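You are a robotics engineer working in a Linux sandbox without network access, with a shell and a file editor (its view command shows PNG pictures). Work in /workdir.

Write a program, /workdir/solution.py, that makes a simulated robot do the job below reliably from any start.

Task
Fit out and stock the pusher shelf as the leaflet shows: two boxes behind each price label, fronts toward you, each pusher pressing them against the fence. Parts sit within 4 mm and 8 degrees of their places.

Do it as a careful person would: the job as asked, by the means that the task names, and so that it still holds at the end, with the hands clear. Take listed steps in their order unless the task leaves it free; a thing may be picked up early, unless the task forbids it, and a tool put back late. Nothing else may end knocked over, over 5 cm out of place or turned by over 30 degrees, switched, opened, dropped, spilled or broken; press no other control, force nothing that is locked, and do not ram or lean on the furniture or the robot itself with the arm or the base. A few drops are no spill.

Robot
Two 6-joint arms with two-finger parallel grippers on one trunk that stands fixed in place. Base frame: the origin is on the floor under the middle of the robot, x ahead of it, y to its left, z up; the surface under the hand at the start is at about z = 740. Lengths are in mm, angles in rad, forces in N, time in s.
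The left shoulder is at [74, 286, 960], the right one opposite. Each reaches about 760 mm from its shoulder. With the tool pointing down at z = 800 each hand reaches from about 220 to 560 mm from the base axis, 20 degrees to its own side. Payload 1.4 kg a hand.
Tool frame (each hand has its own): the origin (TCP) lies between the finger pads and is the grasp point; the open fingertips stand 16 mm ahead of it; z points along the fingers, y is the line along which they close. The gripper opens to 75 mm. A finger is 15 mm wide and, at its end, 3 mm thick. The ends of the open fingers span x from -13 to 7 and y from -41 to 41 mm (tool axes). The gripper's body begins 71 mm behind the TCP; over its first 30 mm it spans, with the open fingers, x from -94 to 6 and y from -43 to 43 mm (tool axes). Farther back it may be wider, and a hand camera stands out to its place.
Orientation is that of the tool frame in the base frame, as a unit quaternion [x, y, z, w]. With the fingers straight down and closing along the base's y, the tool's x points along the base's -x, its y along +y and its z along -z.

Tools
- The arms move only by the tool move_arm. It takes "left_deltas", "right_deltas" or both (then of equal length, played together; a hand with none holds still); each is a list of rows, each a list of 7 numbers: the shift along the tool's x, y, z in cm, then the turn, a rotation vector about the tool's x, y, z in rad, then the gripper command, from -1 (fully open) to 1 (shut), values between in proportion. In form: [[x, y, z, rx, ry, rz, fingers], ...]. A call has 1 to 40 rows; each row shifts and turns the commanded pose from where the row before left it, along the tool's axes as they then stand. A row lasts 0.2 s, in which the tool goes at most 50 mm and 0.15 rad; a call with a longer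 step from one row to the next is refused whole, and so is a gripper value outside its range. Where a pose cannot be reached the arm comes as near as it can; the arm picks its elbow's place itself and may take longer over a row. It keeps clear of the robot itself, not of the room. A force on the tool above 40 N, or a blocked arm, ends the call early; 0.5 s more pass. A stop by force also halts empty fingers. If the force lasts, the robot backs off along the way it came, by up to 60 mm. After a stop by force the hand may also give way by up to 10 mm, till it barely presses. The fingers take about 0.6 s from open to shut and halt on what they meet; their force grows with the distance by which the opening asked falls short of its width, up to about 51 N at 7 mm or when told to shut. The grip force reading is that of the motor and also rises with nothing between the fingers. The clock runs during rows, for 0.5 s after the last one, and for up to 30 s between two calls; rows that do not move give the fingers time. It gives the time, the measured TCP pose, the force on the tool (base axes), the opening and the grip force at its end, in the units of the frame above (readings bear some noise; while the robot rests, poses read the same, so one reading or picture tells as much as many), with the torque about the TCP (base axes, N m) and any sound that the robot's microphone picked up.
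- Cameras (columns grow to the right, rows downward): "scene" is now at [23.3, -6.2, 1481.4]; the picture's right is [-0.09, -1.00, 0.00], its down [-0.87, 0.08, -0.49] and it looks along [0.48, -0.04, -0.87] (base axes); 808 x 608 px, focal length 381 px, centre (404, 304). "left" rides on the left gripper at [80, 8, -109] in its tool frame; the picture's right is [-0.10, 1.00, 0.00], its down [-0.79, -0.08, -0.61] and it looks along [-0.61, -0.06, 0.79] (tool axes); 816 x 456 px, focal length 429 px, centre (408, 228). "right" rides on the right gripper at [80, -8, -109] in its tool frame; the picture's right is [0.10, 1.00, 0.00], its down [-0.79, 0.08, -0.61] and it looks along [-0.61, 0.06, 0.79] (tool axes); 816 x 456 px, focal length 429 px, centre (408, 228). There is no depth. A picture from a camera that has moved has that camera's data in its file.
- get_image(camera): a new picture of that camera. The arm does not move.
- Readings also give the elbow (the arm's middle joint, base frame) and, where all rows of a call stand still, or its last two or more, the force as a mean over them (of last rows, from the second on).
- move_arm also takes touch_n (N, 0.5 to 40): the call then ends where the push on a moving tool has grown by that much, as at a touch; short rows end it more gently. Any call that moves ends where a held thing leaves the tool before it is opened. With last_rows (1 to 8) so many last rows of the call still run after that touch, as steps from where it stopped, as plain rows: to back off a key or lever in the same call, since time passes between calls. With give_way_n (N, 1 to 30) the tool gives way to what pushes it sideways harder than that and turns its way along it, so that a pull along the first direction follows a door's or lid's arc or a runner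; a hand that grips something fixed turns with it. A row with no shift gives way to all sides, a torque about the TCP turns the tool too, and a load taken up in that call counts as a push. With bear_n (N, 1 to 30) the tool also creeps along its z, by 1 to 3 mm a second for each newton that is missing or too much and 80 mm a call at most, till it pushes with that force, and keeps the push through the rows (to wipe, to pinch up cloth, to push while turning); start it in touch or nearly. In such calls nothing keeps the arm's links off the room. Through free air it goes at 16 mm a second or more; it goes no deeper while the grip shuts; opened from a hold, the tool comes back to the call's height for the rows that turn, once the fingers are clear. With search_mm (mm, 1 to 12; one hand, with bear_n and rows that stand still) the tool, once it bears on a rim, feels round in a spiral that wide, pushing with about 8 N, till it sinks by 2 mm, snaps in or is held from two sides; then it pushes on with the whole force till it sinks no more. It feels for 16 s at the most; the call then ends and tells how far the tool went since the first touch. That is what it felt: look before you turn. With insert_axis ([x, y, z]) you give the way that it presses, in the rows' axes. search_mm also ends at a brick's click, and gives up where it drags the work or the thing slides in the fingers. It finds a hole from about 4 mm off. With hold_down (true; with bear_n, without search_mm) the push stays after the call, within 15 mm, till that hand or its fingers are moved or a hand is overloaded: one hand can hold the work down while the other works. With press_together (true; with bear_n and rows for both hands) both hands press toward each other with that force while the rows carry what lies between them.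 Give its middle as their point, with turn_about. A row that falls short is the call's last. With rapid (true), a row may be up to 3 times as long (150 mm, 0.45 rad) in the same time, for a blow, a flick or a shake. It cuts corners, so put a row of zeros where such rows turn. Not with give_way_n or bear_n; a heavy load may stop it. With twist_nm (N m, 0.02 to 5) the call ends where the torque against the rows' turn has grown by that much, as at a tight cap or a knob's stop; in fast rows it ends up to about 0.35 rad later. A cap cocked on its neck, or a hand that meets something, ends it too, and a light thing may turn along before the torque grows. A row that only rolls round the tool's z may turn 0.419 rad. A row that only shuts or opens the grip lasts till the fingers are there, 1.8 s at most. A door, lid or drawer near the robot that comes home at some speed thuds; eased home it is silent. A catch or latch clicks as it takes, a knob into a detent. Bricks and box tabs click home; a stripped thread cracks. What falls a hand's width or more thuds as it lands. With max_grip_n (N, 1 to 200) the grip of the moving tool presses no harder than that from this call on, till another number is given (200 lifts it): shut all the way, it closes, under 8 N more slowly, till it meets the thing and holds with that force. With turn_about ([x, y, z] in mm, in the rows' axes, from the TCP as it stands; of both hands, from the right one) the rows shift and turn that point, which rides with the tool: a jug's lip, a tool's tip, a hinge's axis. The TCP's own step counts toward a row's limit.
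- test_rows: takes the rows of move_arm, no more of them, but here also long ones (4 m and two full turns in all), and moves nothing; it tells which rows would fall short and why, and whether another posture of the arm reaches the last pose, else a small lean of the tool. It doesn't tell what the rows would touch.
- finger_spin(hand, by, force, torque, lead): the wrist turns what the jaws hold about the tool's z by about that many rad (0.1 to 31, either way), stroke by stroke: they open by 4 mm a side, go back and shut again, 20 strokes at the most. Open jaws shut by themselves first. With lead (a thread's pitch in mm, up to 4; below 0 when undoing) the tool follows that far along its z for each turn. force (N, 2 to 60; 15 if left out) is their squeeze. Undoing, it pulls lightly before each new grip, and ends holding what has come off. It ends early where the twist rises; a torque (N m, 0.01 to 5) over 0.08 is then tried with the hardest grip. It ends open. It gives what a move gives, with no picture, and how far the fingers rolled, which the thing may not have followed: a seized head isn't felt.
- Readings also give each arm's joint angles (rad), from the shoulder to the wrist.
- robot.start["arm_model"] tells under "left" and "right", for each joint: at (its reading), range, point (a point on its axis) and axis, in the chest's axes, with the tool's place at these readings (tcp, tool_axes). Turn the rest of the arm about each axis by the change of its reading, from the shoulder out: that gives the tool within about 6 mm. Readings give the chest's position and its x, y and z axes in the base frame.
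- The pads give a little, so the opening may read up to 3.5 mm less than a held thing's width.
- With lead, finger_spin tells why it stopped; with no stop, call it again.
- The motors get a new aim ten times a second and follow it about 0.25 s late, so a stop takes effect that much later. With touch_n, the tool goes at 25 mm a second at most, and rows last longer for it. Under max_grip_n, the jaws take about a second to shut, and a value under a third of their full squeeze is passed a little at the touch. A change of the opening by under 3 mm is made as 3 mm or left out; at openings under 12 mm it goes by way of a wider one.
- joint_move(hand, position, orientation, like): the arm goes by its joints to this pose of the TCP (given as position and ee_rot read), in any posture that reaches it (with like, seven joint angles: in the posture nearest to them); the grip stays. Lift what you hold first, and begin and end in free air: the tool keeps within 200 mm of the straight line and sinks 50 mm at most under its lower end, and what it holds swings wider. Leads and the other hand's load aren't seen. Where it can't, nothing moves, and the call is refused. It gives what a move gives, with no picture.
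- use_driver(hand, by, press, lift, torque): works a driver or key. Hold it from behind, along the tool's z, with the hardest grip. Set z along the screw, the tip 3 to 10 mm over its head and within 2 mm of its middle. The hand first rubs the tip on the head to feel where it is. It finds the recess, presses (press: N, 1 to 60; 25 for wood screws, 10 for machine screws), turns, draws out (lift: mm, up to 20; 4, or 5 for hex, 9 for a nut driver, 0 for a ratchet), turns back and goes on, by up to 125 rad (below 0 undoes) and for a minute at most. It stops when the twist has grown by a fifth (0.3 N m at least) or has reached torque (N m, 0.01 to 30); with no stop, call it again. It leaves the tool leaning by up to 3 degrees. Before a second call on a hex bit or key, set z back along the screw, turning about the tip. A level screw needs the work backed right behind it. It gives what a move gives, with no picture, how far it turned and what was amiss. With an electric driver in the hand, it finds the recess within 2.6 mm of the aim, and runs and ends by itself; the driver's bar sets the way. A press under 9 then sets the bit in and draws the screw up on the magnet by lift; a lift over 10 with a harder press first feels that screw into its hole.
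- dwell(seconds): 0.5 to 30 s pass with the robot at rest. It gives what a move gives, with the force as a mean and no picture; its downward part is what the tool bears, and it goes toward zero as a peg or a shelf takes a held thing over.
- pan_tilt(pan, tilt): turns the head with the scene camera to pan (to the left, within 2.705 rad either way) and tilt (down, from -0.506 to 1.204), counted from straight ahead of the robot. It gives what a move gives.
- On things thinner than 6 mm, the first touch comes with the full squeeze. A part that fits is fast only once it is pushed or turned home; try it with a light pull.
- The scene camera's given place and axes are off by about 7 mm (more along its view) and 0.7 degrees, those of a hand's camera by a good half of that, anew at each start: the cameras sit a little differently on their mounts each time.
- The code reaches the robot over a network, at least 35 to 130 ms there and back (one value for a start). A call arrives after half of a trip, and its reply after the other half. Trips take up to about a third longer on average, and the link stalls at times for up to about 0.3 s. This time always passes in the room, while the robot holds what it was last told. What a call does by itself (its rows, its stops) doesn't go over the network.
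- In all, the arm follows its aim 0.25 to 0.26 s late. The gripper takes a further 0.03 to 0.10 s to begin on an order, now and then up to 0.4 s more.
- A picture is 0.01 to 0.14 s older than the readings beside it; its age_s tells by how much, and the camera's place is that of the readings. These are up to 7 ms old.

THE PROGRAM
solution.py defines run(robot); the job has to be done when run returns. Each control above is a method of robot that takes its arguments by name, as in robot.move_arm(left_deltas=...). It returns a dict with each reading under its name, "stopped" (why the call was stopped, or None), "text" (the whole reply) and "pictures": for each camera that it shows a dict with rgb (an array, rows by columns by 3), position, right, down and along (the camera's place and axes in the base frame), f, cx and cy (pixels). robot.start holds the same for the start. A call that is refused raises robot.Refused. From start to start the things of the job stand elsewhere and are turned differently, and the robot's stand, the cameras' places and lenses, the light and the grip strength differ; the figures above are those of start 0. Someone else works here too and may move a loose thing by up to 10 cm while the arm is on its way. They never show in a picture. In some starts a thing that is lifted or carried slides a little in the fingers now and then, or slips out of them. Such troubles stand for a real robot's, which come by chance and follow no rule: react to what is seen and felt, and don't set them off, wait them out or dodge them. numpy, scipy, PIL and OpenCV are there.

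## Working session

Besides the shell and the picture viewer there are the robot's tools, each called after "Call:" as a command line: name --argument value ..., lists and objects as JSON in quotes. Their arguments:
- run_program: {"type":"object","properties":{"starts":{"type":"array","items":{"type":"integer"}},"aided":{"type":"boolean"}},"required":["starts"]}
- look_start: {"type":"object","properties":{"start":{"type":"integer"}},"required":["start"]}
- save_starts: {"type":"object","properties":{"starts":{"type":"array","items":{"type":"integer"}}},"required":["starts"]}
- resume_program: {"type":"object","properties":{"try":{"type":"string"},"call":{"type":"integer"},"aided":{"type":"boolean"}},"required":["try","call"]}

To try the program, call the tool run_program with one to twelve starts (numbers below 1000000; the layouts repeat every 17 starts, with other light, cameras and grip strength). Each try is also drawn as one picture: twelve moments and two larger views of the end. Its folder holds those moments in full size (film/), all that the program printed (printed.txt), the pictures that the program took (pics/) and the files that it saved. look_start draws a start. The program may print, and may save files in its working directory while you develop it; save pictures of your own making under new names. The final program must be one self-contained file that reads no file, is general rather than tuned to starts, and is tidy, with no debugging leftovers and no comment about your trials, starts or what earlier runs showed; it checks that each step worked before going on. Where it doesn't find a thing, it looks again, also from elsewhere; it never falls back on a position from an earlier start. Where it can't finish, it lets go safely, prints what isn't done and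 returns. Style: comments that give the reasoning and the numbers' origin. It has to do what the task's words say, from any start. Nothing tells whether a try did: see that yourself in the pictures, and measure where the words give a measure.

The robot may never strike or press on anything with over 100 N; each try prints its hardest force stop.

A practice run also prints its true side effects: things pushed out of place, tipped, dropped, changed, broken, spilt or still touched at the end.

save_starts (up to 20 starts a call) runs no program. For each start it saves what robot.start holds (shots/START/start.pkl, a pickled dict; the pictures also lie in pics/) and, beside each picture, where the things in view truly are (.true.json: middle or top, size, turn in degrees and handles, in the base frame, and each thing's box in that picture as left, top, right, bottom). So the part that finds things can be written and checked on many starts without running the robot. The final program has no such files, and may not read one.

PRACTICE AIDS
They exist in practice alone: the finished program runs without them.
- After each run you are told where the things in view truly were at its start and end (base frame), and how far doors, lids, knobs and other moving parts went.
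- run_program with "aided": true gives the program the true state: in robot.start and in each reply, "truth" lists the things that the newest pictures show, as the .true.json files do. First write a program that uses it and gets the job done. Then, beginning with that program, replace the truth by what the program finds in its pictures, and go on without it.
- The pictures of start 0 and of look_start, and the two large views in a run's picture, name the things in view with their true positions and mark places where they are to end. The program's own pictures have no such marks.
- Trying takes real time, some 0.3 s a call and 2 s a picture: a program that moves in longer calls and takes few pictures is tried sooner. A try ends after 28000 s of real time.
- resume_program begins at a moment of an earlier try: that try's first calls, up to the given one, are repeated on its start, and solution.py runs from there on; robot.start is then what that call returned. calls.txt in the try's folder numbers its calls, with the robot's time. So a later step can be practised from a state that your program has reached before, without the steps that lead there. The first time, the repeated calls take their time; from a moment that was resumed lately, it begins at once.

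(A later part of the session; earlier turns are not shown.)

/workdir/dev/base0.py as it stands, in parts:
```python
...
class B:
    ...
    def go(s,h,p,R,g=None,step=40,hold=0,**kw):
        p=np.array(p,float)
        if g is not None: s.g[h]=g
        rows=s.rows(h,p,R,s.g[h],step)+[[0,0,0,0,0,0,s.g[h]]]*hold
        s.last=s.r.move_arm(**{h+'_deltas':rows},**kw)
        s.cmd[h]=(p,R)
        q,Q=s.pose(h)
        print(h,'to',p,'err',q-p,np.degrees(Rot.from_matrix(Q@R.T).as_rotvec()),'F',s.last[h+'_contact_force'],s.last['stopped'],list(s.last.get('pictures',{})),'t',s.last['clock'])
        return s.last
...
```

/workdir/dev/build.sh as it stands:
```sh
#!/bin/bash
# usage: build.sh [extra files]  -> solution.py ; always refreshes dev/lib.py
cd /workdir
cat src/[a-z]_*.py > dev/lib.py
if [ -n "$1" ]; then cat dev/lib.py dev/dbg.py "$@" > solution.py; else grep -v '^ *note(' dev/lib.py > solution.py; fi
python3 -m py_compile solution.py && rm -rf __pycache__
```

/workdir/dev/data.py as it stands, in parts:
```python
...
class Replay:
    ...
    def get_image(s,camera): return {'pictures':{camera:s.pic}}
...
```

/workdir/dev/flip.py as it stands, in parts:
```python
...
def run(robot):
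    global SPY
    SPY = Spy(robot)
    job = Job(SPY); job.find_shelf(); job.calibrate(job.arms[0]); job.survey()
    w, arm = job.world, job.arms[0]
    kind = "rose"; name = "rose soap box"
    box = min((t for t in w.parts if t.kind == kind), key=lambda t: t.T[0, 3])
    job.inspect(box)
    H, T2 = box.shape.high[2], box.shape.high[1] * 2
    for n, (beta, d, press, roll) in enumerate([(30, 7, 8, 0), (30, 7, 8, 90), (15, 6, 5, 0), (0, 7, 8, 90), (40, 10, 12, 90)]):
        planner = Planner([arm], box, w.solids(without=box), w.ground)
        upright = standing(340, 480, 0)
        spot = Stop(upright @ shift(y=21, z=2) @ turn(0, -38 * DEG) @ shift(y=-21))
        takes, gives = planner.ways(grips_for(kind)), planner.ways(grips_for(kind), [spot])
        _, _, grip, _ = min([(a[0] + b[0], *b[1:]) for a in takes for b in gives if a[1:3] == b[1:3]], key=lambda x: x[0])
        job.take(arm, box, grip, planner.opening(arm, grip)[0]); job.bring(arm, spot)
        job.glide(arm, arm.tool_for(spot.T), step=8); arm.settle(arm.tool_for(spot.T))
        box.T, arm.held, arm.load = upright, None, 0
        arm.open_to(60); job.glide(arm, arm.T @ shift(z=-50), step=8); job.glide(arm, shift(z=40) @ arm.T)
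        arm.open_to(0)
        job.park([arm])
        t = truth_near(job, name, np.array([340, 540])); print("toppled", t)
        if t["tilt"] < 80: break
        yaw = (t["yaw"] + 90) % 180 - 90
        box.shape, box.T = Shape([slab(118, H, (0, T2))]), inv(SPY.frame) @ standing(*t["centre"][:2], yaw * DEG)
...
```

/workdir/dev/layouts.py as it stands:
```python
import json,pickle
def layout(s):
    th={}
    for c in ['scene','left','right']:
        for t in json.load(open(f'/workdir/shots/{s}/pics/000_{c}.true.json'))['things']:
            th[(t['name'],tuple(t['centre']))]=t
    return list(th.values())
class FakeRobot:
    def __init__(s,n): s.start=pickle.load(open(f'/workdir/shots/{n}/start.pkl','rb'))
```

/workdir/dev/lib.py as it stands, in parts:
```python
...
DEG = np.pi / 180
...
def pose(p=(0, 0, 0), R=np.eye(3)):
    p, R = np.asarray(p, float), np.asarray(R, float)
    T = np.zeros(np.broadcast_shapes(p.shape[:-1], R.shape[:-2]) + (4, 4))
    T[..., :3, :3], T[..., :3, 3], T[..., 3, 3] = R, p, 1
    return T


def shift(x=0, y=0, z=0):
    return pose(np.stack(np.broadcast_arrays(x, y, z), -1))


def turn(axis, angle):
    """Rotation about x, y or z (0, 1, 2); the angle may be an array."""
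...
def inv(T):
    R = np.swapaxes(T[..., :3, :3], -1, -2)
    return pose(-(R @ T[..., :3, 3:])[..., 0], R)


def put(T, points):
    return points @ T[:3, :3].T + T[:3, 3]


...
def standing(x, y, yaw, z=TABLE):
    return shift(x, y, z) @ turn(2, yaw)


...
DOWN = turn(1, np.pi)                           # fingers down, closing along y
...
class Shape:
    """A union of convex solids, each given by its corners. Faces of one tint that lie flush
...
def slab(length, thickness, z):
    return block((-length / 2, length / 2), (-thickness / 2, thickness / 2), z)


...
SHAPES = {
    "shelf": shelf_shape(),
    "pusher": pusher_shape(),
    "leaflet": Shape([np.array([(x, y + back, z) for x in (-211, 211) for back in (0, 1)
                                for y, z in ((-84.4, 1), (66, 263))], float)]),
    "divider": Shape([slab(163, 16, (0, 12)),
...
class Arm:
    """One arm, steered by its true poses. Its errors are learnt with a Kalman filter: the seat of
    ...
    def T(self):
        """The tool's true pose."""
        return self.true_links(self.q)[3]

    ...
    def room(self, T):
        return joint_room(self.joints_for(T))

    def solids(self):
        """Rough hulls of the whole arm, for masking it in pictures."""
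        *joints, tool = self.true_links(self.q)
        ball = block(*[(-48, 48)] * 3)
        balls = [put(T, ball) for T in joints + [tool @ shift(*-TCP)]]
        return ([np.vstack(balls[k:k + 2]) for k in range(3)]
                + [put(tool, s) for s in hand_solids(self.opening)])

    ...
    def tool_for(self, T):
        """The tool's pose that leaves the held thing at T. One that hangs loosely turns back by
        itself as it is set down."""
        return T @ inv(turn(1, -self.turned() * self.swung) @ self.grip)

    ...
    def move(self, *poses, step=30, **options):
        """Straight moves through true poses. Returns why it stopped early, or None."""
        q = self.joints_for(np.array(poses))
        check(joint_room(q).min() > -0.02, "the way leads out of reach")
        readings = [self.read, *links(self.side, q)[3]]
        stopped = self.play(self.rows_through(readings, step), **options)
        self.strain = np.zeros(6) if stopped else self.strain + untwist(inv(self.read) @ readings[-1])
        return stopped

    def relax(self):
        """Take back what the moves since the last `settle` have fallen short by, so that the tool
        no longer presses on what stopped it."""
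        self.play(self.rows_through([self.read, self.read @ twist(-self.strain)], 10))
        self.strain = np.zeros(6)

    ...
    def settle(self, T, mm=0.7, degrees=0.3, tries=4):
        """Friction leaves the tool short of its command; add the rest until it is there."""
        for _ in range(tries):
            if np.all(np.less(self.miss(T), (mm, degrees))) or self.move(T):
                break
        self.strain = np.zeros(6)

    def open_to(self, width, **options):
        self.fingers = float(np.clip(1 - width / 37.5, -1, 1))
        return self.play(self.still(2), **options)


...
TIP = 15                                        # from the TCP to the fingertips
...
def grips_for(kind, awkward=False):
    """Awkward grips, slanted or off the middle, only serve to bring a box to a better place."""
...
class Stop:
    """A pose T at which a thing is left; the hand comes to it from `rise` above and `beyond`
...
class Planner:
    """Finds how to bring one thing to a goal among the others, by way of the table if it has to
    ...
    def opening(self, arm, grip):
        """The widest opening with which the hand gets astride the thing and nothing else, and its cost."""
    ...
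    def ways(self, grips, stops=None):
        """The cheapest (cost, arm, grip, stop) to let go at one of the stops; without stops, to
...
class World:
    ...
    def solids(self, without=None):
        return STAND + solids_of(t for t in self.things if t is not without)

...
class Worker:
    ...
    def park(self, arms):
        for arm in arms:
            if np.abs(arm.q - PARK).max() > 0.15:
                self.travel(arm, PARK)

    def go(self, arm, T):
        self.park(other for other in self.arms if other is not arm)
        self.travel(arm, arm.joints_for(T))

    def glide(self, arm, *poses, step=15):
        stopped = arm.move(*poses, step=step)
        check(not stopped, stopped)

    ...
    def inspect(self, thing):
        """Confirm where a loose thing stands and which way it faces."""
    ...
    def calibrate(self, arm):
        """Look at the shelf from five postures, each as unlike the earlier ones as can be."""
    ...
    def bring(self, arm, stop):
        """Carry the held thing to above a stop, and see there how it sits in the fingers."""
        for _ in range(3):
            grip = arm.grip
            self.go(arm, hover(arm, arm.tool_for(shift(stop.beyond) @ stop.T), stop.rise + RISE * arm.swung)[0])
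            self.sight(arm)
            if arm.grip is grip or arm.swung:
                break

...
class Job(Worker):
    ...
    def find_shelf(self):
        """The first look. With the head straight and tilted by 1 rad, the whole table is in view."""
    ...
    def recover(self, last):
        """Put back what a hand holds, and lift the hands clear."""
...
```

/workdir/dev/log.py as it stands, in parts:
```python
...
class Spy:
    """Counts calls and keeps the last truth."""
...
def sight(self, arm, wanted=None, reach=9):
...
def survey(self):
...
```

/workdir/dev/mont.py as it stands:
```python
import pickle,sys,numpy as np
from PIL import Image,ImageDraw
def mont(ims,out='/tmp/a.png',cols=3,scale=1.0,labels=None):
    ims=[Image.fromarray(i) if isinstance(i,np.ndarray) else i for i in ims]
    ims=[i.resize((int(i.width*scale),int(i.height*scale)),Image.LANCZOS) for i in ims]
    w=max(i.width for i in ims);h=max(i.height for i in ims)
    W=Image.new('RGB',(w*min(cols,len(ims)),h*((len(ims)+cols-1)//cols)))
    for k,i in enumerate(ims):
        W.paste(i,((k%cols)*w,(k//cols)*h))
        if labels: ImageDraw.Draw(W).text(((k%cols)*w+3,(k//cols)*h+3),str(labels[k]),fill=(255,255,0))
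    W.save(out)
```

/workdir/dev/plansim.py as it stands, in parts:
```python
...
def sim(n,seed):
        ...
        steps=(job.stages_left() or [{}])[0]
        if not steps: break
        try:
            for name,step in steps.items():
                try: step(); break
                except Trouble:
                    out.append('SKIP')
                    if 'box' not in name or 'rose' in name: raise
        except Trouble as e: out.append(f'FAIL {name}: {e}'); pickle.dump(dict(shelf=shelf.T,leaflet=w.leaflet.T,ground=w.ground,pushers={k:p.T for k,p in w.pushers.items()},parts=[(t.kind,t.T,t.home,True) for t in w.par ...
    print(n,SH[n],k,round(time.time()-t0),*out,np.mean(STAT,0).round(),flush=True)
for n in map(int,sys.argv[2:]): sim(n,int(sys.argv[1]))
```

```bash
cd /workdir; cat > /tmp/t2.py <<'E'
exec(open('/workdir/dev/data.py').read())
r=Replay(6); arm=Arm(r,'left')
for x,y in ((340,480),(400,450),(420,480)):
    upright = standing(x, y, 0)
    S=upright @ shift(y=21, z=2) @ turn(0, -38 * DEG) @ shift(y=-21)
    print(x,y,[(g.tilt,round(arm.room(S@g.T),2),round(arm.room(S@g.T@shift(z=-50)),2),round(arm.room(shift(z=40)@S@g.T@shift(z=-50)),2)) for g in grips_for('rose') if arm.room(S@g.T)>0])
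    pivot=standing(x,y+21,0)
    for beta,roll in ((30,0),(30,90),(30,-90),(15,0),(0,90),(40,90),(40,-90),(40,-135)):
        R = turn(0, beta * DEG) @ turn(2, (90 + roll) * DEG) @ DOWN @ shift(z=-TIP)
        print(beta,roll,[round(arm.room(pivot@shift(0,a,b)@R),2) for a,b in ((7,87),(7,42),(-35,5),(-75,20),(-75,120))])
E
OMP_NUM_THREADS=1 python3 /tmp/t2.py | sed 's/np.float64//g'
```

```text
340 480 [(10, (0.18), (-0.04), (-0.18)), (20, (0.37), (0.16), (0.03)), (30, (0.57), (0.34), (0.22)), (40, (0.61), (0.54), (0.41)), (50, (0.49), (0.49), (0.49))]
30 0 [(0.69), (0.62), (0.52), (0.5), (0.67)]
30 90 [(-0.56), (-0.56), (-0.73), (-0.91), (-0.91)]
30 -90 [(0.79), (0.74), (0.68), (0.68), (0.77)]
15 0 [(0.86), (0.79), (0.65), (0.59), (0.72)]
0 90 [(-0.36), (-0.36), (-0.47), (-0.59), (-0.59)]
40 90 [(-0.61), (-0.61), (-0.82), (-1.03), (-1.03)]
40 -90 [(0.72), (0.68), (0.66), (0.68), (0.78)]
40 -135 [(0.63), (0.6), (0.61), (0.64), (0.71)]
400 450 [(10, (0.2), (-0.04), (-0.19)), (20, (0.45), (0.24), (0.11)), (30, (0.71), (0.5), (0.38)), (40, (0.61), (0.61), (0.61)), (50, (0.53), (0.5), (0.5))]
30 0 [(0.89), (0.85), (0.76), (0.63), (0.63)]
30 90 [(-0.75), (-0.75), (-0.91), (-1.06), (-1.06)]
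30 -90 [(0.85), (0.99), (0.98), (0.94), (0.61)]
15 0 [(0.76), (0.92), (0.87), (0.76), (0.63)]
0 90 [(-0.54), (-0.54), (-0.65), (-0.77), (-0.77)]
40 90 [(-0.82), (-0.82), (-1.0), (-0.99), (-0.99)]
40 -90 [(0.84), (0.84), (0.83), (0.83), (0.61)]
40 -135 [(0.84), (0.84), (0.83), (0.84), (0.64)]
420 480 [(20, (0.29), (0.06), (-0.09)), (30, (0.59), (0.38), (0.25)), (40, (0.61), (0.61), (0.56)), (50, (0.53), (0.5), (0.5))]
30 0 [(0.89), (0.95), (0.84), (0.72), (0.69)]
30 90 [(-0.68), (-0.68), (-0.81), (-0.95), (-0.95)]
30 -90 [(0.82), (0.96), (1.02), (0.93), (0.62)]
15 0 [(0.71), (0.85), (0.92), (0.82), (0.61)]
0 90 [(-0.5), (-0.5), (-0.6), (-0.7), (-0.7)]
40 90 [(-0.72), (-0.72), (-0.88), (-1.04), (-1.04)]
40 -90 [(0.85), (0.85), (0.84), (0.83), (0.64)]
40 -135 [(0.84), (0.84), (0.83), (0.83), (0.68)]
```

```bash
cd /workdir; python3 - <<'E'
s=open('dev/flip.py').read()
s=s.replace("takes, gives = planner.ways(grips_for(kind)), planner.ways(grips_for(kind), [spot])","gs = [g for g in grips_for(kind) if g.tilt >= 30]; takes, gives = planner.ways(gs), planner.ways(gs, [spot])")
s=s.replace("(30, 7, 8, 90), (15, 6, 5, 0), (0, 7, 8, 90), (40, 10, 12, 90)","(30, 7, 8, -90), (15, 6, 5, 0), (0, 7, 8, 0), (40, 10, 12, -90)")
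open('dev/flip.py','w').write(s)
E
dev/build.sh dev/log.py dev/flip.py
```

```text
(no output)
```

Call:
run_program --starts '[6]' --aided true

```text
start 6: the program crashed; ended at 88 s after 33 calls; force stops 0; side effects: none; picture: runs/031_start6/film.png
truly, at the start (base frame, mm): shelf divider middle [426.0, -339.0, 773.0], turned -88.0 degrees; shelf divider middle [415.0, -406.0, 773.0], turned -91.0 degrees; shelf divider middle [501.0, -449.0, 773.0], turned -89.0 degrees; shelf divider middle [408.0, -548.0, 773.0], turned -101.0 degrees; front fence middle [371.0, -85.0, 763.0], turned -95.0 degrees; rose soap box middle [356.0, 204.0, 781.0], turned -90.0 degrees; rose soap box middle [491.0, 166.0, 781.0], turned -94.0 degrees; tea soap box middle [428.0, 206.0, 781.0], turned -90.0 degrees; tea soap box middle [596.0, 205.0, 781.0], turned 68.0 degrees; plaster box middle [435.0, 356.0, 785.0], turned -76.0 degrees; plaster box middle [621.0, 337.0, 785.0], turned -100.0 degrees; price strip middle [327.0, -62.0, 755.0], turned -90.0 degrees; right pusher middle [456.0, -226.0, 788.0], slid to -0.0 (shut 0.0, open 135.0); left pusher middle [456.0, 0.0, 788.0], slid to -0.0 (shut 0.0, open 135.0); middle pusher middle [456.0, -126.0, 788.0], slid to -0.0 (shut 0.0, open 135.0)
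truly, at the end (base frame, mm): shelf divider middle [426.0, -339.0, 773.0], turned -88.0 degrees; shelf divider middle [415.0, -406.0, 773.0], turned -91.0 degrees; shelf divider middle [501.0, -449.0, 773.0], turned -89.0 degrees; shelf divider middle [408.0, -548.0, 773.0], turned -101.0 degrees; front fence middle [371.0, -85.0, 763.0], turned -95.0 degrees; rose soap box middle [357.0, 294.0, 781.0], turned -89.0 degrees; rose soap box middle [491.0, 166.0, 781.0], turned -94.0 degrees; tea soap box middle [428.0, 206.0, 781.0], turned -90.0 degrees; tea soap box middle [596.0, 205.0, 781.0], turned 68.0 degrees; plaster box middle [435.0, 356.0, 785.0], turned -76.0 degrees; plaster box middle [621.0, 337.0, 785.0], turned -100.0 degrees; price strip middle [327.0, -62.0, 755.0], turned -90.0 degrees; left pusher middle [456.0, 0.0, 788.0], slid to -0.0 (shut 0.0, open 135.0); middle pusher middle [456.0, -126.0, 788.0], slid to -0.0 (shut 0.0, open 135.0); right pusher middle [456.0, -226.0, 788.0], slid to -0.0 (shut 0.0, open 135.0)
truly, parts that move: right pusher slides from 0 (shut) to 135 (open) mm: -0 at the start, -0 to -0 on the way, -0 at the end; left pusher slides from 0 (shut) to 135 (open) mm: -0 at the start, -0 to -0 on the way, -0 at the end; middle pusher slides from 0 (shut) to 135 (open) mm: -0 at the start, -0 to -0 on the way, -0 at the end
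Traceback (most recent call last):
  File "solution.py", line 2288, in run
    job.take(arm, box, grip, planner.opening(arm, grip)[0]); job.bring(arm, spot)
    ~~~~~~~~^^^^^^^^^^^^^^^^^^^^^^^^^^^^^^^^^^^^^^^^^^^^^^^
  File "solution.py", line 1755, in take
    check(view.found[thing][0] > least, f"the {thing.kind} is not where it was")
    ~~~~~^^^^^^^^^^^^^^^^^^^^^^^^^^^^^^^^^^^^^^^^^^^^^^^^^^^^^^^^^^^^^^^^^^^^^^^
  File "solution.py", line 590, in check
    raise Trouble(trouble)
<run_path>.Trouble: the rose is not where it was
```

```bash
cd /workdir; python3 - <<'E'
s=open('dev/flip.py').read()
a=s.index("        planner = Planner([arm], box"); b=s.index("        job.glide(arm, arm.tool_for(spot.T)")
body=s[a:b]
body="".join("        "+l+"\n" for l in body.splitlines())
s=s[:a]+"        for _ in range(3):\n            try:\n"+body+"""                break
            except Trouble as e:
                print(e); job.recover(False); job.survey()
                box = min((t for t in w.parts if t.kind == kind), key=lambda t: t.T[0, 3]); job.inspect(box)
"""+s[b:]
open('dev/flip.py','w').write(s)
E
dev/build.sh dev/log.py dev/flip.py
```

```text
(no output)
```

Call:
run_program --starts '[6,23]' --aided true

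```text
start 6: the program crashed; ended at 155 s after 82 calls; force stops 1, the hardest at 43 N; side effects: pt rose is still touched; picture: runs/032_start6/film.png
truly, at the start (base frame, mm): shelf divider middle [426.0, -339.0, 773.0], turned -88.0 degrees; shelf divider middle [415.0, -406.0, 773.0], turned -91.0 degrees; shelf divider middle [501.0, -449.0, 773.0], turned -89.0 degrees; shelf divider middle [408.0, -548.0, 773.0], turned -101.0 degrees; front fence middle [371.0, -85.0, 763.0], turned -95.0 degrees; rose soap box middle [356.0, 204.0, 781.0], turned -90.0 degrees; rose soap box middle [491.0, 166.0, 781.0], turned -94.0 degrees; tea soap box middle [428.0, 206.0, 781.0], turned -90.0 degrees; tea soap box middle [596.0, 205.0, 781.0], turned 68.0 degrees; plaster box middle [435.0, 356.0, 785.0], turned -76.0 degrees; plaster box middle [621.0, 337.0, 785.0], turned -100.0 degrees; price strip middle [327.0, -62.0, 755.0], turned -90.0 degrees; right pusher middle [456.0, -226.0, 788.0], slid to -0.0 (shut 0.0, open 135.0); left pusher middle [456.0, 0.0, 788.0], slid to -0.0 (shut 0.0, open 135.0); middle pusher middle [456.0, -126.0, 788.0], slid to -0.0 (shut 0.0, open 135.0)
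truly, at the end (base frame, mm): shelf divider middle [426.0, -339.0, 773.0], turned -88.0 degrees; shelf divider middle [415.0, -406.0, 773.0], turned -91.0 degrees; shelf divider middle [501.0, -449.0, 773.0], turned -89.0 degrees; shelf divider middle [408.0, -548.0, 773.0], turned -101.0 degrees; front fence middle [371.0, -85.0, 763.0], turned -95.0 degrees; rose soap box middle [327.0, 546.0, 761.0], turned 5.0 degrees; rose soap box middle [491.0, 166.0, 781.0], turned -94.0 degrees; tea soap box middle [428.0, 206.0, 781.0], turned -90.0 degrees; tea soap box middle [596.0, 205.0, 781.0], turned 68.0 degrees; plaster box middle [435.0, 356.0, 785.0], turned -76.0 degrees; plaster box middle [621.0, 337.0, 785.0], turned -100.0 degrees; price strip middle [327.0, -62.0, 755.0], turned -90.0 degrees; right pusher middle [456.0, -226.0, 788.0], slid to -0.0 (shut 0.0, open 135.0)
truly, parts that move: right pusher slides from 0 (shut) to 135 (open) mm: -0 at the start, -0 to -0 on the way, -0 at the end; left pusher slides from 0 (shut) to 135 (open) mm: -0 at the start, -0 to -0 on the way, -0 at the end; middle pusher slides from 0 (shut) to 135 (open) mm: -0 at the start, -0 to -0 on the way, -0 at the end
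toppled {'name': 'rose soap box', 'centre': [326.0, 545.0, 761.0], 'size': [118.0, 42.0, 82.0], 'yaw': 5.0, 'tilt': 90, 'foot_top_z': [740.0, 782.0]}
0 15 tip [ 1.   7.7 46.4] [326.0, 545.0, 761.0] 5.0 90
0 30 tip [ 0.2  5.  42.7] [326.0, 546.0, 761.0] 5.0 90
0 45 tip [ 0.5  3.3 41.9] [327.0, 546.0, 761.0] 5.0 90
Traceback (most recent call last):
  File "solution.py", line 2312, in run
    job.glide(arm, at(a - 7.5, press), at(a, press), step=4)
    ~~~~~~~~~^^^^^^^^^^^^^^^^^^^^^^^^^^^^^^^^^^^^^^^^^^^^^^^
  File "solution.py", line 1612, in glide
    check(not stopped, stopped)
    ~~~~~^^^^^^^^^^^^^^^^^^^^^^
  File "solution.py", line 590, in check
    raise Trouble(trouble)
<run_path>.Trouble: stopped in row 3 (left hand): the force on the tool passed its limit at 43 N (the readings are from after the stop); the commanded pose is now the measured one

start 23: the program crashed; ended at 153 s after 81 calls; force stops 1, the hardest at 41 N; side effects: pt rose is still touched; picture: runs/032_start23/film.png
truly, at the start (base frame, mm): shelf divider middle [426.0, -339.0, 773.0], turned -88.0 degrees; shelf divider middle [415.0, -406.0, 773.0], turned -91.0 degrees; shelf divider middle [501.0, -449.0, 773.0], turned -89.0 degrees; shelf divider middle [408.0, -548.0, 773.0], turned -101.0 degrees; front fence middle [371.0, -85.0, 763.0], turned -95.0 degrees; rose soap box middle [356.0, 204.0, 781.0], turned -90.0 degrees; rose soap box middle [491.0, 166.0, 781.0], turned -94.0 degrees; tea soap box middle [428.0, 206.0, 781.0], turned -90.0 degrees; tea soap box middle [596.0, 205.0, 781.0], turned 68.0 degrees; plaster box middle [435.0, 356.0, 785.0], turned -76.0 degrees; plaster box middle [621.0, 337.0, 785.0], turned -100.0 degrees;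 price strip middle [327.0, -62.0, 755.0], turned -90.0 degrees; right pusher middle [456.0, -226.0, 788.0], slid to -0.0 (shut 0.0, open 135.0); middle pusher middle [456.0, -126.0, 788.0], slid to -0.0 (shut 0.0, open 135.0); left pusher middle [456.0, 0.0, 788.0], slid to -0.0 (shut 0.0, open 135.0)
truly, at the end (base frame, mm): shelf divider middle [426.0, -339.0, 773.0], turned -88.0 degrees; shelf divider middle [415.0, -406.0, 773.0], turned -91.0 degrees; shelf divider middle [501.0, -449.0, 773.0], turned -89.0 degrees; shelf divider middle [408.0, -548.0, 773.0], turned -101.0 degrees; front fence middle [371.0, -85.0, 763.0], turned -95.0 degrees; rose soap box middle [342.0, 529.0, 761.0], turned 6.0 degrees; rose soap box middle [491.0, 166.0, 781.0], turned -94.0 degrees; tea soap box middle [428.0, 206.0, 781.0], turned -90.0 degrees; tea soap box middle [596.0, 205.0, 781.0], turned 68.0 degrees; plaster box middle [435.0, 356.0, 785.0], turned -76.0 degrees; plaster box middle [621.0, 337.0, 785.0], turned -100.0 degrees; price strip middle [327.0, -62.0, 755.0], turned -90.0 degrees; right pusher middle [456.0, -226.0, 788.0], slid to -0.0 (shut 0.0, open 135.0)
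truly, parts that move: right pusher slides from 0 (shut) to 135 (open) mm: -0 at the start, -0 to -0 on the way, -0 at the end; middle pusher slides from 0 (shut) to 135 (open) mm: -0 at the start, -0 to -0 on the way, -0 at the end; left pusher slides from 0 (shut) to 135 (open) mm: -0 at the start, -0 to -0 on the way, -0 at the end
toppled {'name': 'rose soap box', 'centre': [341.0, 528.0, 761.0], 'size': [118.0, 42.0, 82.0], 'yaw': 6.0, 'tilt': 90, 'foot_top_z': [740.0, 782.0]}
0 15 tip [-0.4  7.7 46.5] [341.0, 528.0, 761.0] 6.0 90
0 30 tip [ 0.1  5.  44.6] [342.0, 528.0, 761.0] 6.0 90
0 45 tip [-0.5  3.1 41.7] [342.0, 528.0, 761.0] 6.0 90
Traceback (most recent call last):
  File "solution.py", line 2312, in run
    job.glide(arm, at(a - 7.5, press), at(a, press), step=4)
    ~~~~~~~~~^^^^^^^^^^^^^^^^^^^^^^^^^^^^^^^^^^^^^^^^^^^^^^^
  File "solution.py", line 1612, in glide
    check(not stopped, stopped)
    ~~~~~^^^^^^^^^^^^^^^^^^^^^^
  File "solution.py", line 590, in check
    raise Trouble(trouble)
<run_path>.Trouble: stopped in row 3 (left hand): the force on the tool passed its limit at 41 N (the readings are from after the stop); the commanded pose is now the measured one
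```

```bash
cd /workdir; ls runs/032_start6/ runs/032_start6/pics | head -50; tail -12 runs/032_start6/log.txt | cut -c1-400; tail -22 runs/032_start6/calls.txt | cut -c1-100
```

```text
runs/032_start6/:
calls.txt
fault.txt
film
film.png
log.txt
looks.pkl
o0006.jpg
o0012.jpg
o0015.jpg
o0019.jpg
o0022.jpg
o0025.jpg
o0028.jpg
o0031.jpg
o0035.jpg
o0038.jpg
o0054.jpg
o0069.jpg
pics
printed.txt
s0006.pkl
s0028.pkl
solution.py

runs/032_start6/pics:
000_left.json
000_left.png
000_right.json
000_right.png
000_scene.json
000_scene.png
007_scene.json
007_scene.png
014_left.json
014_left.png
015_left.json
015_left.png
019_left.json
019_left.png
024_left.json
024_left.png
028_left.json
028_left.png
032_left.json
032_left.png
036_scene.json
036_scene.png
040_left.json
040_left.png
[31 90]   look l sh0.63/573 pu0.47/105 ro0.71/65 ro0.40/178 te0.70/76 te0.62/62 pl0.72/43 pl0.72/33 fe0.52/146 corr [ 1.13  0.28 -1.73  0.09 -0.05 -0.02] true-est [ 0.6 -0.9  0. ] dyaw 1.2 tilt 0 (est 0) w=74.9
[35 96]   look l sh0.61/725 pu0.56/71 pu0.65/31 st0.68/145 ro0.57/86 ro0.65/78 te0.59/91 fe0.54/259 di0.60/49 di0.73/28 di0.68/25 corr [ 0.97  0.24 -0.03  0.23  0.05 -0.14] true-est [-0.6  0.7  0. ] dyaw 0.0 tilt 0 (est 0) w=68.0
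[38 99]   look l sh0.57/551 pu0.68/18 pu0.69/18 pu0.68/44 st0.73/110 ro0.52/93 ro0.65/123 te0.56/133 fe0.50/223 di0.63/50 di0.66/23 corr [ 0.25  0.06 -0.15  0.08  0.01 -0.07] true-est [-1.6  0.8  0. ] dyaw 0.1 tilt 0 (est 0) w=68.0
[44 105]    at grip [-0.33  0.11  0.33 -0.05 -0.01  0.17] 0.56
[47 108]    bias opening 41.8
[50 116]    RESTING 0.8
[54 121]    slide [-0.01 -0.   -0.02] 0.04 0.79
[54 121]   look l ro0.67/66 te0.67/71 te0.66/54 pl0.72/19 pl0.60/86 corr [ 0.2   0.49  1.12  0.19 -0.07  0.01] true-est [-1.8  0.1 -1.9] dyaw -0.7 tilt 37 (est 37) w=41.8
[61 130]    SAID None ['the left forearm leant on something, up to 6 N']
[62 131]    SAID None ['the left forearm leant on something, up to 7 N']
[69 141]   look l ro0.60/174 corr [ 3.21 -1.34 -1.    0.22  0.87 -0.11]  w=0.0
[82 155]    SAID stopped in row 3 (left hand): the force on the tool passed its limit at 43 N (the readings are from after the stop); the commanded pose is now the measured one ['stopped in row 3 (left hand): the force on the tool passed its limit at 43 N (the readings are from after the stop); the commanded pose is now the measured one']
61 130.2 s move_arm
62 131.4 s move_arm
63 134.2 s move_arm
64 136.7 s move_arm
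65 137.5 s move_arm
66 137.6 s get_image
67 139.9 s move_arm
68 140.6 s move_arm
69 140.7 s get_image
70 143.3 s move_arm
71 144.2 s move_arm
72 145.0 s move_arm
73 145.8 s move_arm
74 146.6 s move_arm
75 147.9 s move_arm
76 149.7 s move_arm
77 149.8 s get_image
78 151.8 s move_arm
79 151.9 s get_image
80 154.1 s move_arm
81 154.1 s get_image
82 155.2 s move_arm
```

View /workdir/runs/032_start6/film.png

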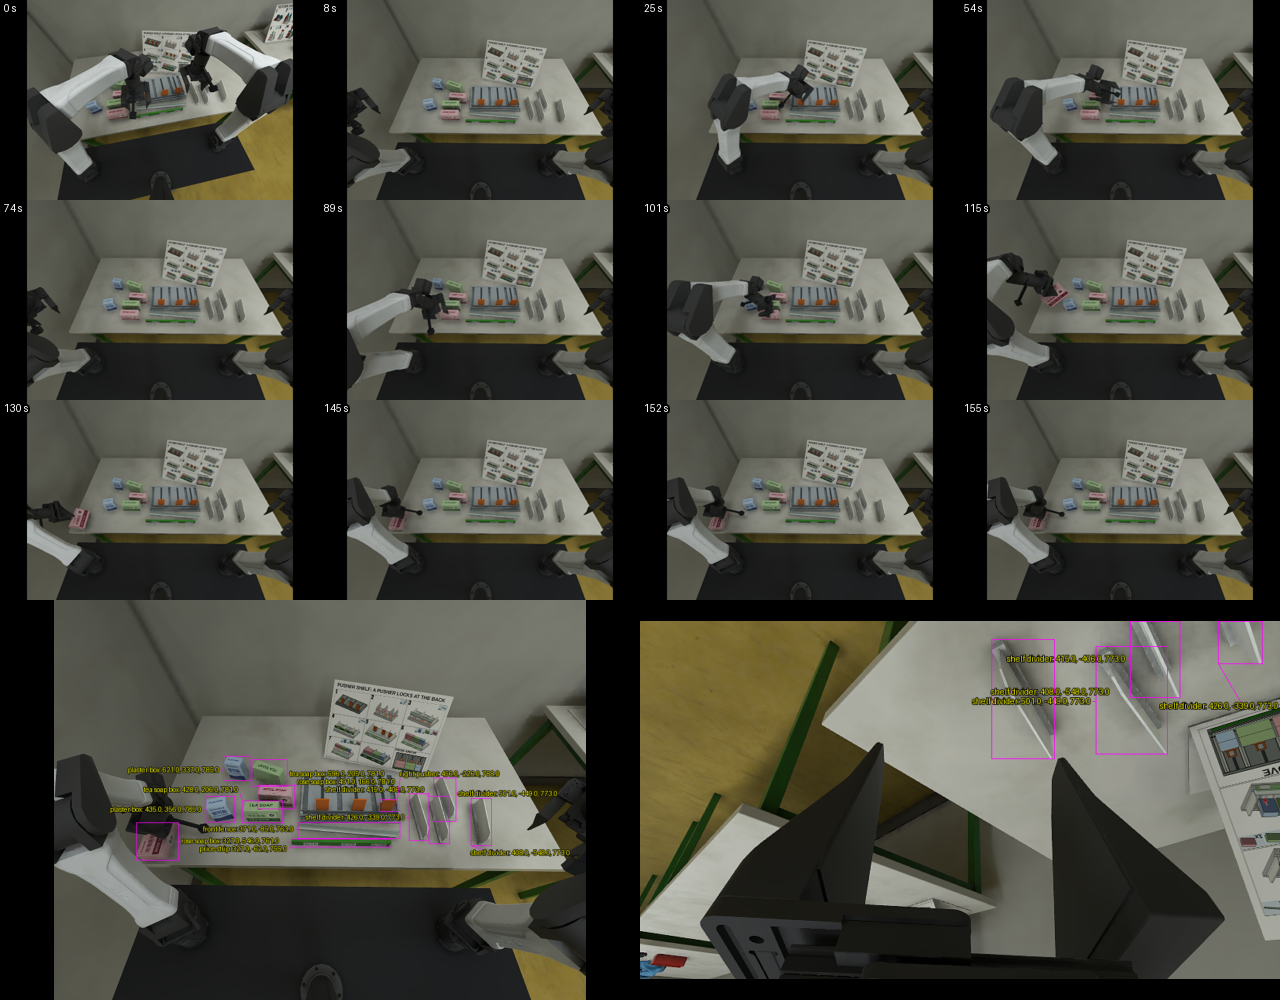

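View /workdir/runs/032_start6/o0069.jpg

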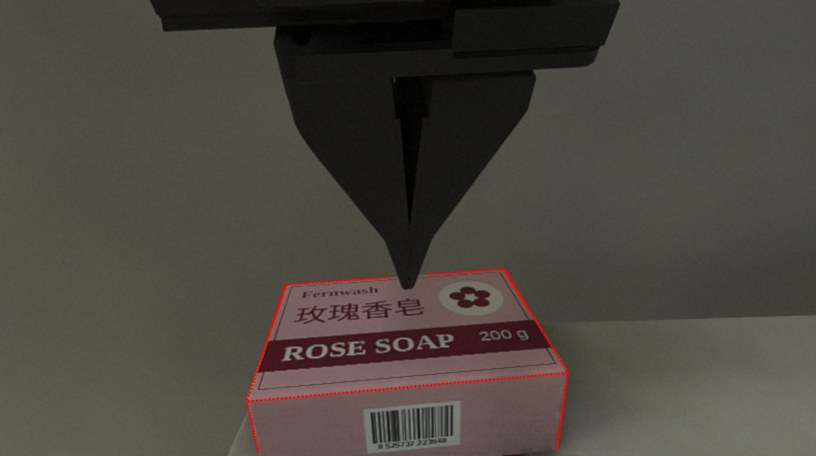

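```bash
cd /workdir; cat > dev/flip.py <<'E'

def truth_near(job, name, point, camera="scene"):
    job.robot.get_image(camera=camera)
    return min((t for t in SPY.truth if t["name"] == name), key=lambda t: np.linalg.norm(np.array(t["centre"][:2]) - point[:2]), default=dict(centre=0, yaw=0, tilt=-1))

_take = Arm.take
def take(self, reply):
    _take(self, reply); self.force = np.array(reply[self.name + "_contact_force"])
Arm.take = take

def lay(job, arm, box, upright, angle):
    w, kind = job.world, box.kind
    half = box.shape.high[1] * -np.sign(angle)
    for _ in range(3):
        try:
            planner = Planner([arm], box, w.solids(without=box), w.ground)
            spot = Stop(upright @ shift(y=half, z=2) @ turn(0, angle * DEG) @ shift(y=-half))
            gs = [g for g in grips_for(kind) if not g.T[0, 1] ** 2 > 0.5]; takes, gives = planner.ways(gs), planner.ways(gs, [spot])
            gives = [g for g in gives if arm.room(spot.T @ g[2].T @ shift(z=-50)) > 0.1]
            _, _, grip, _ = min([(a[0] + b[0], *b[1:]) for a in takes for b in gives if a[1:3] == b[1:3]], key=lambda x: x[0])
            job.take(arm, box, grip, planner.opening(arm, grip)[0]); job.bring(arm, spot)
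            break
        except Trouble as e:
            print(e); job.recover(False); job.survey()
            box = min((t for t in w.parts if t.kind == kind), key=lambda t: t.T[0, 3]); job.inspect(box)
    job.glide(arm, arm.tool_for(spot.T), step=8); arm.settle(arm.tool_for(spot.T))
    box.T, arm.held, arm.load = upright @ shift(y=3 * half), None, 0
    arm.open_to(60); job.glide(arm, arm.T @ shift(z=-50), step=8)
    job.park([arm])
    return box

def run(robot):
    global SPY
    SPY = Spy(robot)
    job = Job(SPY); job.find_shelf(); job.calibrate(job.arms[0]); job.survey()
    w, arm = job.world, job.arms[0]
    kind = "rose"; name = "rose soap box"
    box = min((t for t in w.parts if t.kind == kind), key=lambda t: t.T[0, 3])
    job.inspect(box)
    H, T2 = box.shape.high[2], box.shape.high[1] * 2
    here = np.array([375, 260])
    for n, (beta, d, press, roll) in enumerate([(0, 8, 4, 90), (0, 8, 8, 90), (15, 8, 5, 90), (-15, 5, 5, 90), (30, 9, 5, 90), (0, 9, 5, 0), (0, 9, 5, 180)]):
        t = truth_near(job, name, here)
        if t["tilt"] < 5:
            box.shape, box.T = SHAPES[kind], inv(SPY.frame) @ standing(*t["centre"][:2], t["yaw"] * DEG)
            box = lay(job, arm, box, standing(375, 300, 0), 38)
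        arm.open_to(0)
        t = truth_near(job, name, here); print("toppled", t["centre"], t["yaw"], t["tilt"], "try", beta, d, press, roll)
        if t["tilt"] < 80: break
        yaw = (t["yaw"] + 90) % 180 + 90
        box.shape, box.T = Shape([slab(118, H, (0, T2))]), inv(SPY.frame) @ standing(*t["centre"][:2], yaw * DEG)
        R = turn(0, beta * DEG) @ turn(2, (90 + roll) * DEG) @ DOWN @ shift(z=-TIP)
        def at(a, p):
            return box.T @ shift(y=-H / 2) @ pose(put(turn(0, a * DEG), np.array([0, d, T2 - p]))) @ R
        if min(arm.room(at(0, -45)), arm.room(at(90, 0))) < 0.05: print("out of reach"); continue
        job.go(arm, shift(z=45) @ at(0, 0)); job.sight(arm, box)
        job.glide(arm, at(0, -5)); arm.settle(at(0, -5)); f0 = arm.force
        for a in (0, 10, 20, 30, 40, 50, 60, 70, 80):
            stopped = arm.move(at(a, press), step=4)
            t = truth_near(job, name, here, "left")
            tip, aim = (put(inv(box.T @ shift(y=-H / 2)), put(T, np.array([0, 0, TIP])))[1:].round(1) for T in (arm.T, at(a, press)))
            print(" ", a, "aim", aim, "tip", tip, "F", ((arm.force - f0) @ box.T[:3, :3])[1:].round(), t["centre"], t["yaw"], t["tilt"])
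            if stopped or np.linalg.norm(tip - aim) > 20: break
        arm.relax()
        job.glide(arm, pose(-30 * box.T[:3, 1] + [0, 0, 15]) @ arm.T, step=5); job.glide(arm, shift(z=80) @ arm.T)
        job.park([arm])
        t = truth_near(job, name, here); print("result", t["centre"], t["yaw"], t["tilt"])
E
dev/build.sh dev/log.py dev/flip.py
```

```text
(no output)
```

Call:
run_program --starts '[10]' --aided true

```text
start 10: the program ran to its end; ended at 478 s after 369 calls; force stops 2, the hardest at 43 N; side effects: none; picture: runs/033_start10/film.png
truly, at the start (base frame, mm): shelf divider middle [469.0, -314.0, 773.0], turned -94.0 degrees; shelf divider middle [527.0, -397.0, 773.0], turned -72.0 degrees; shelf divider middle [494.0, -476.0, 773.0], turned -88.0 degrees; shelf divider middle [559.0, -563.0, 773.0], turned -70.0 degrees; front fence middle [406.0, -99.0, 763.0], turned -82.0 degrees; rose soap box middle [378.0, 149.0, 781.0], turned -106.0 degrees; rose soap box middle [552.0, 197.0, 781.0], turned -80.0 degrees; tea soap box middle [469.0, 182.0, 781.0], turned -94.0 degrees; tea soap box middle [651.0, 233.0, 781.0], turned 94.0 degrees; plaster box middle [469.0, 351.0, 785.0], turned 169.0 degrees; plaster box middle [562.0, 340.0, 785.0], turned -98.0 degrees; price strip middle [325.0, -217.0, 755.0], turned 88.0 degrees; middle pusher middle [506.0, -126.0, 788.0], slid to -0.0 (shut 0.0, open 135.0); right pusher middle [506.0, -226.0, 788.0], slid to -0.0 (shut 0.0, open 135.0); left pusher middle [506.0, 0.0, 788.0], slid to -0.0 (shut 0.0, open 135.0)
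truly, at the end (base frame, mm): shelf divider middle [469.0, -314.0, 773.0], turned -94.0 degrees; shelf divider middle [527.0, -397.0, 773.0], turned -72.0 degrees; shelf divider middle [494.0, -476.0, 773.0], turned -88.0 degrees; shelf divider middle [559.0, -563.0, 773.0], turned -70.0 degrees; front fence middle [406.0, -99.0, 763.0], turned -82.0 degrees; rose soap box middle [392.0, 277.0, 761.0], turned -4.0 degrees; rose soap box middle [552.0, 197.0, 781.0], turned -80.0 degrees; tea soap box middle [469.0, 182.0, 781.0], turned -94.0 degrees; tea soap box middle [651.0, 233.0, 781.0], turned 94.0 degrees; plaster box middle [471.0, 378.0, 785.0], turned 154.0 degrees; plaster box middle [562.0, 340.0, 785.0], turned -98.0 degrees; price strip middle [325.0, -217.0, 755.0], turned 88.0 degrees
truly, parts that move: middle pusher slides from 0 (shut) to 135 (open) mm: -0 at the start, -0 to -0 on the way, -0 at the end; right pusher slides from 0 (shut) to 135 (open) mm: -0 at the start, -0 to -0 on the way, -0 at the end; left pusher slides from 0 (shut) to 135 (open) mm: -0 at the start, -0 to -0 on the way, -0 at the end
[366.0, 237.0, 761.0] -3.0 90 try -15 5 5 90
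  0 aim [ 5. 37.] tip [ 5.3 45.4] F [-0.  5.] [366.0, 237.0, 761.0] -3.0 90
  10 aim [-1.5 37.3] tip [ 3.6 44.9] F [ 3. 10.] [366.0, 237.0, 761.0] -3.0 90
  20 aim [-8.  36.5] tip [-25.3  35.4] F [-2.  4.] [368.0, 260.0, 783.0] -2.0 48
  30 aim [-14.2  34.5] tip [-7.1 26.5] F [-1.  2.] [368.0, 246.0, 786.0] -2.0 31
  40 aim [-20.   31.6] tip [-14.2  25.6] F [-1.  0.] [367.0, 206.0, 761.0] -2.0 90
  50 aim [-25.1  27.6] tip [-24.5  28.5] F [1. 0.] [367.0, 206.0, 761.0] -2.0 90
  60 aim [-29.5  22.8] tip [-29.7  25.1] F [1. 2.] [367.0, 206.0, 761.0] -2.0 90
  70 aim [-33.1  17.4] tip [-33.1  17.6] F [ 0. -0.] [367.0, 206.0, 761.0] -2.0 90
  80 aim [-35.6  11.3] tip [-35.2  11.1] F [-0. -0.] [367.0, 206.0, 761.0] -2.0 90
result [367.0, 206.0, 761.0] -2.0 90
toppled [367.0, 206.0, 761.0] -2.0 90 try 30 9 5 90
  0 aim [ 9. 37.] tip [10.1 45.9] F [0. 5.] [367.0, 206.0, 761.0] -2.0 90
  10 aim [ 2.4 38. ] tip [ 9.  45.5] F [3. 8.] [367.0, 206.0, 761.0] -2.0 90
  20 aim [-4.2 37.8] tip [ 6.7 45. ] F [ 4. 10.] [367.0, 206.0, 761.0] -2.0 90
  30 aim [-10.7  36.5] tip [ 2.  45.2] F [ 4. 11.] [367.0, 208.0, 764.0] -2.0 85
  40 aim [-16.9  34.1] tip [-49.2   7. ] F [1. 0.] [370.0, 263.0, 781.0] -5.0 0
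result [370.0, 263.0, 781.0] -5.0 0
toppled [367.0, 240.0, 761.0] -3.0 90 try 0 9 5 0
  0 aim [ 9. 37.] tip [ 7.9 45.6] F [1. 6.] [367.0, 240.0, 761.0] -3.0 90
  10 aim [ 2.4 38. ] tip [ 7.3 45.2] F [ 3. 11.] [367.0, 240.0, 761.0] -3.0 90
  20 aim [-4.2 37.8] tip [ 4.3 45.3] F [ 6. 19.] [367.0, 241.0, 762.0] -3.0 88
  30 aim [-10.7  36.5] tip [-1.  44.9] F [ 8. 24.] [369.0, 245.0, 763.0] -4.0 87
  40 aim [-16.9  34.1] tip [-25.3  42.3] F [ 6. 27.] [390.0, 270.0, 761.0] -4.0 90
  50 aim [-22.6  30.7] tip [-25.4  39.7] F [ 6. 32.] [390.0, 270.0, 761.0] -4.0 90
  60 aim [-27.5  26.3] tip [-24.8  46.2] F [1. 3.] [390.0, 270.0, 761.0] -4.0 90
result [390.0, 271.0, 761.0] -4.0 90
toppled [390.0, 271.0, 761.0] -4.0 90 try 0 9 5 180
  0 aim [ 9. 37.] tip [ 8.7 46. ] F [-1.  5.] [390.0, 271.0, 761.0] -4.0 90
  10 aim [ 2.4 38. ] tip [ 7.1 45.3] F [1. 9.] [390.0, 271.0, 761.0] -4.0 90
  20 aim [-4.2 37.8] tip [ 6.1 45. ] F [ 2. 12.] [391.0, 271.0, 761.0] -4.0 90
  30 aim [-10.7  36.5] tip [ 3.  45.1] F [ 4. 17.] [391.0, 273.0, 763.0] -4.0 87
  40 aim [-16.9  34.1] tip [-2.3 44.9] F [ 7. 21.] [391.0, 276.0, 764.0] -4.0 85
  50 aim [-22.6  30.7] tip [-7.3 44.9] F [10. 26.] [392.0, 279.0, 767.0] -4.0 82
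result [392.0, 277.0, 761.0] -4.0 90
```

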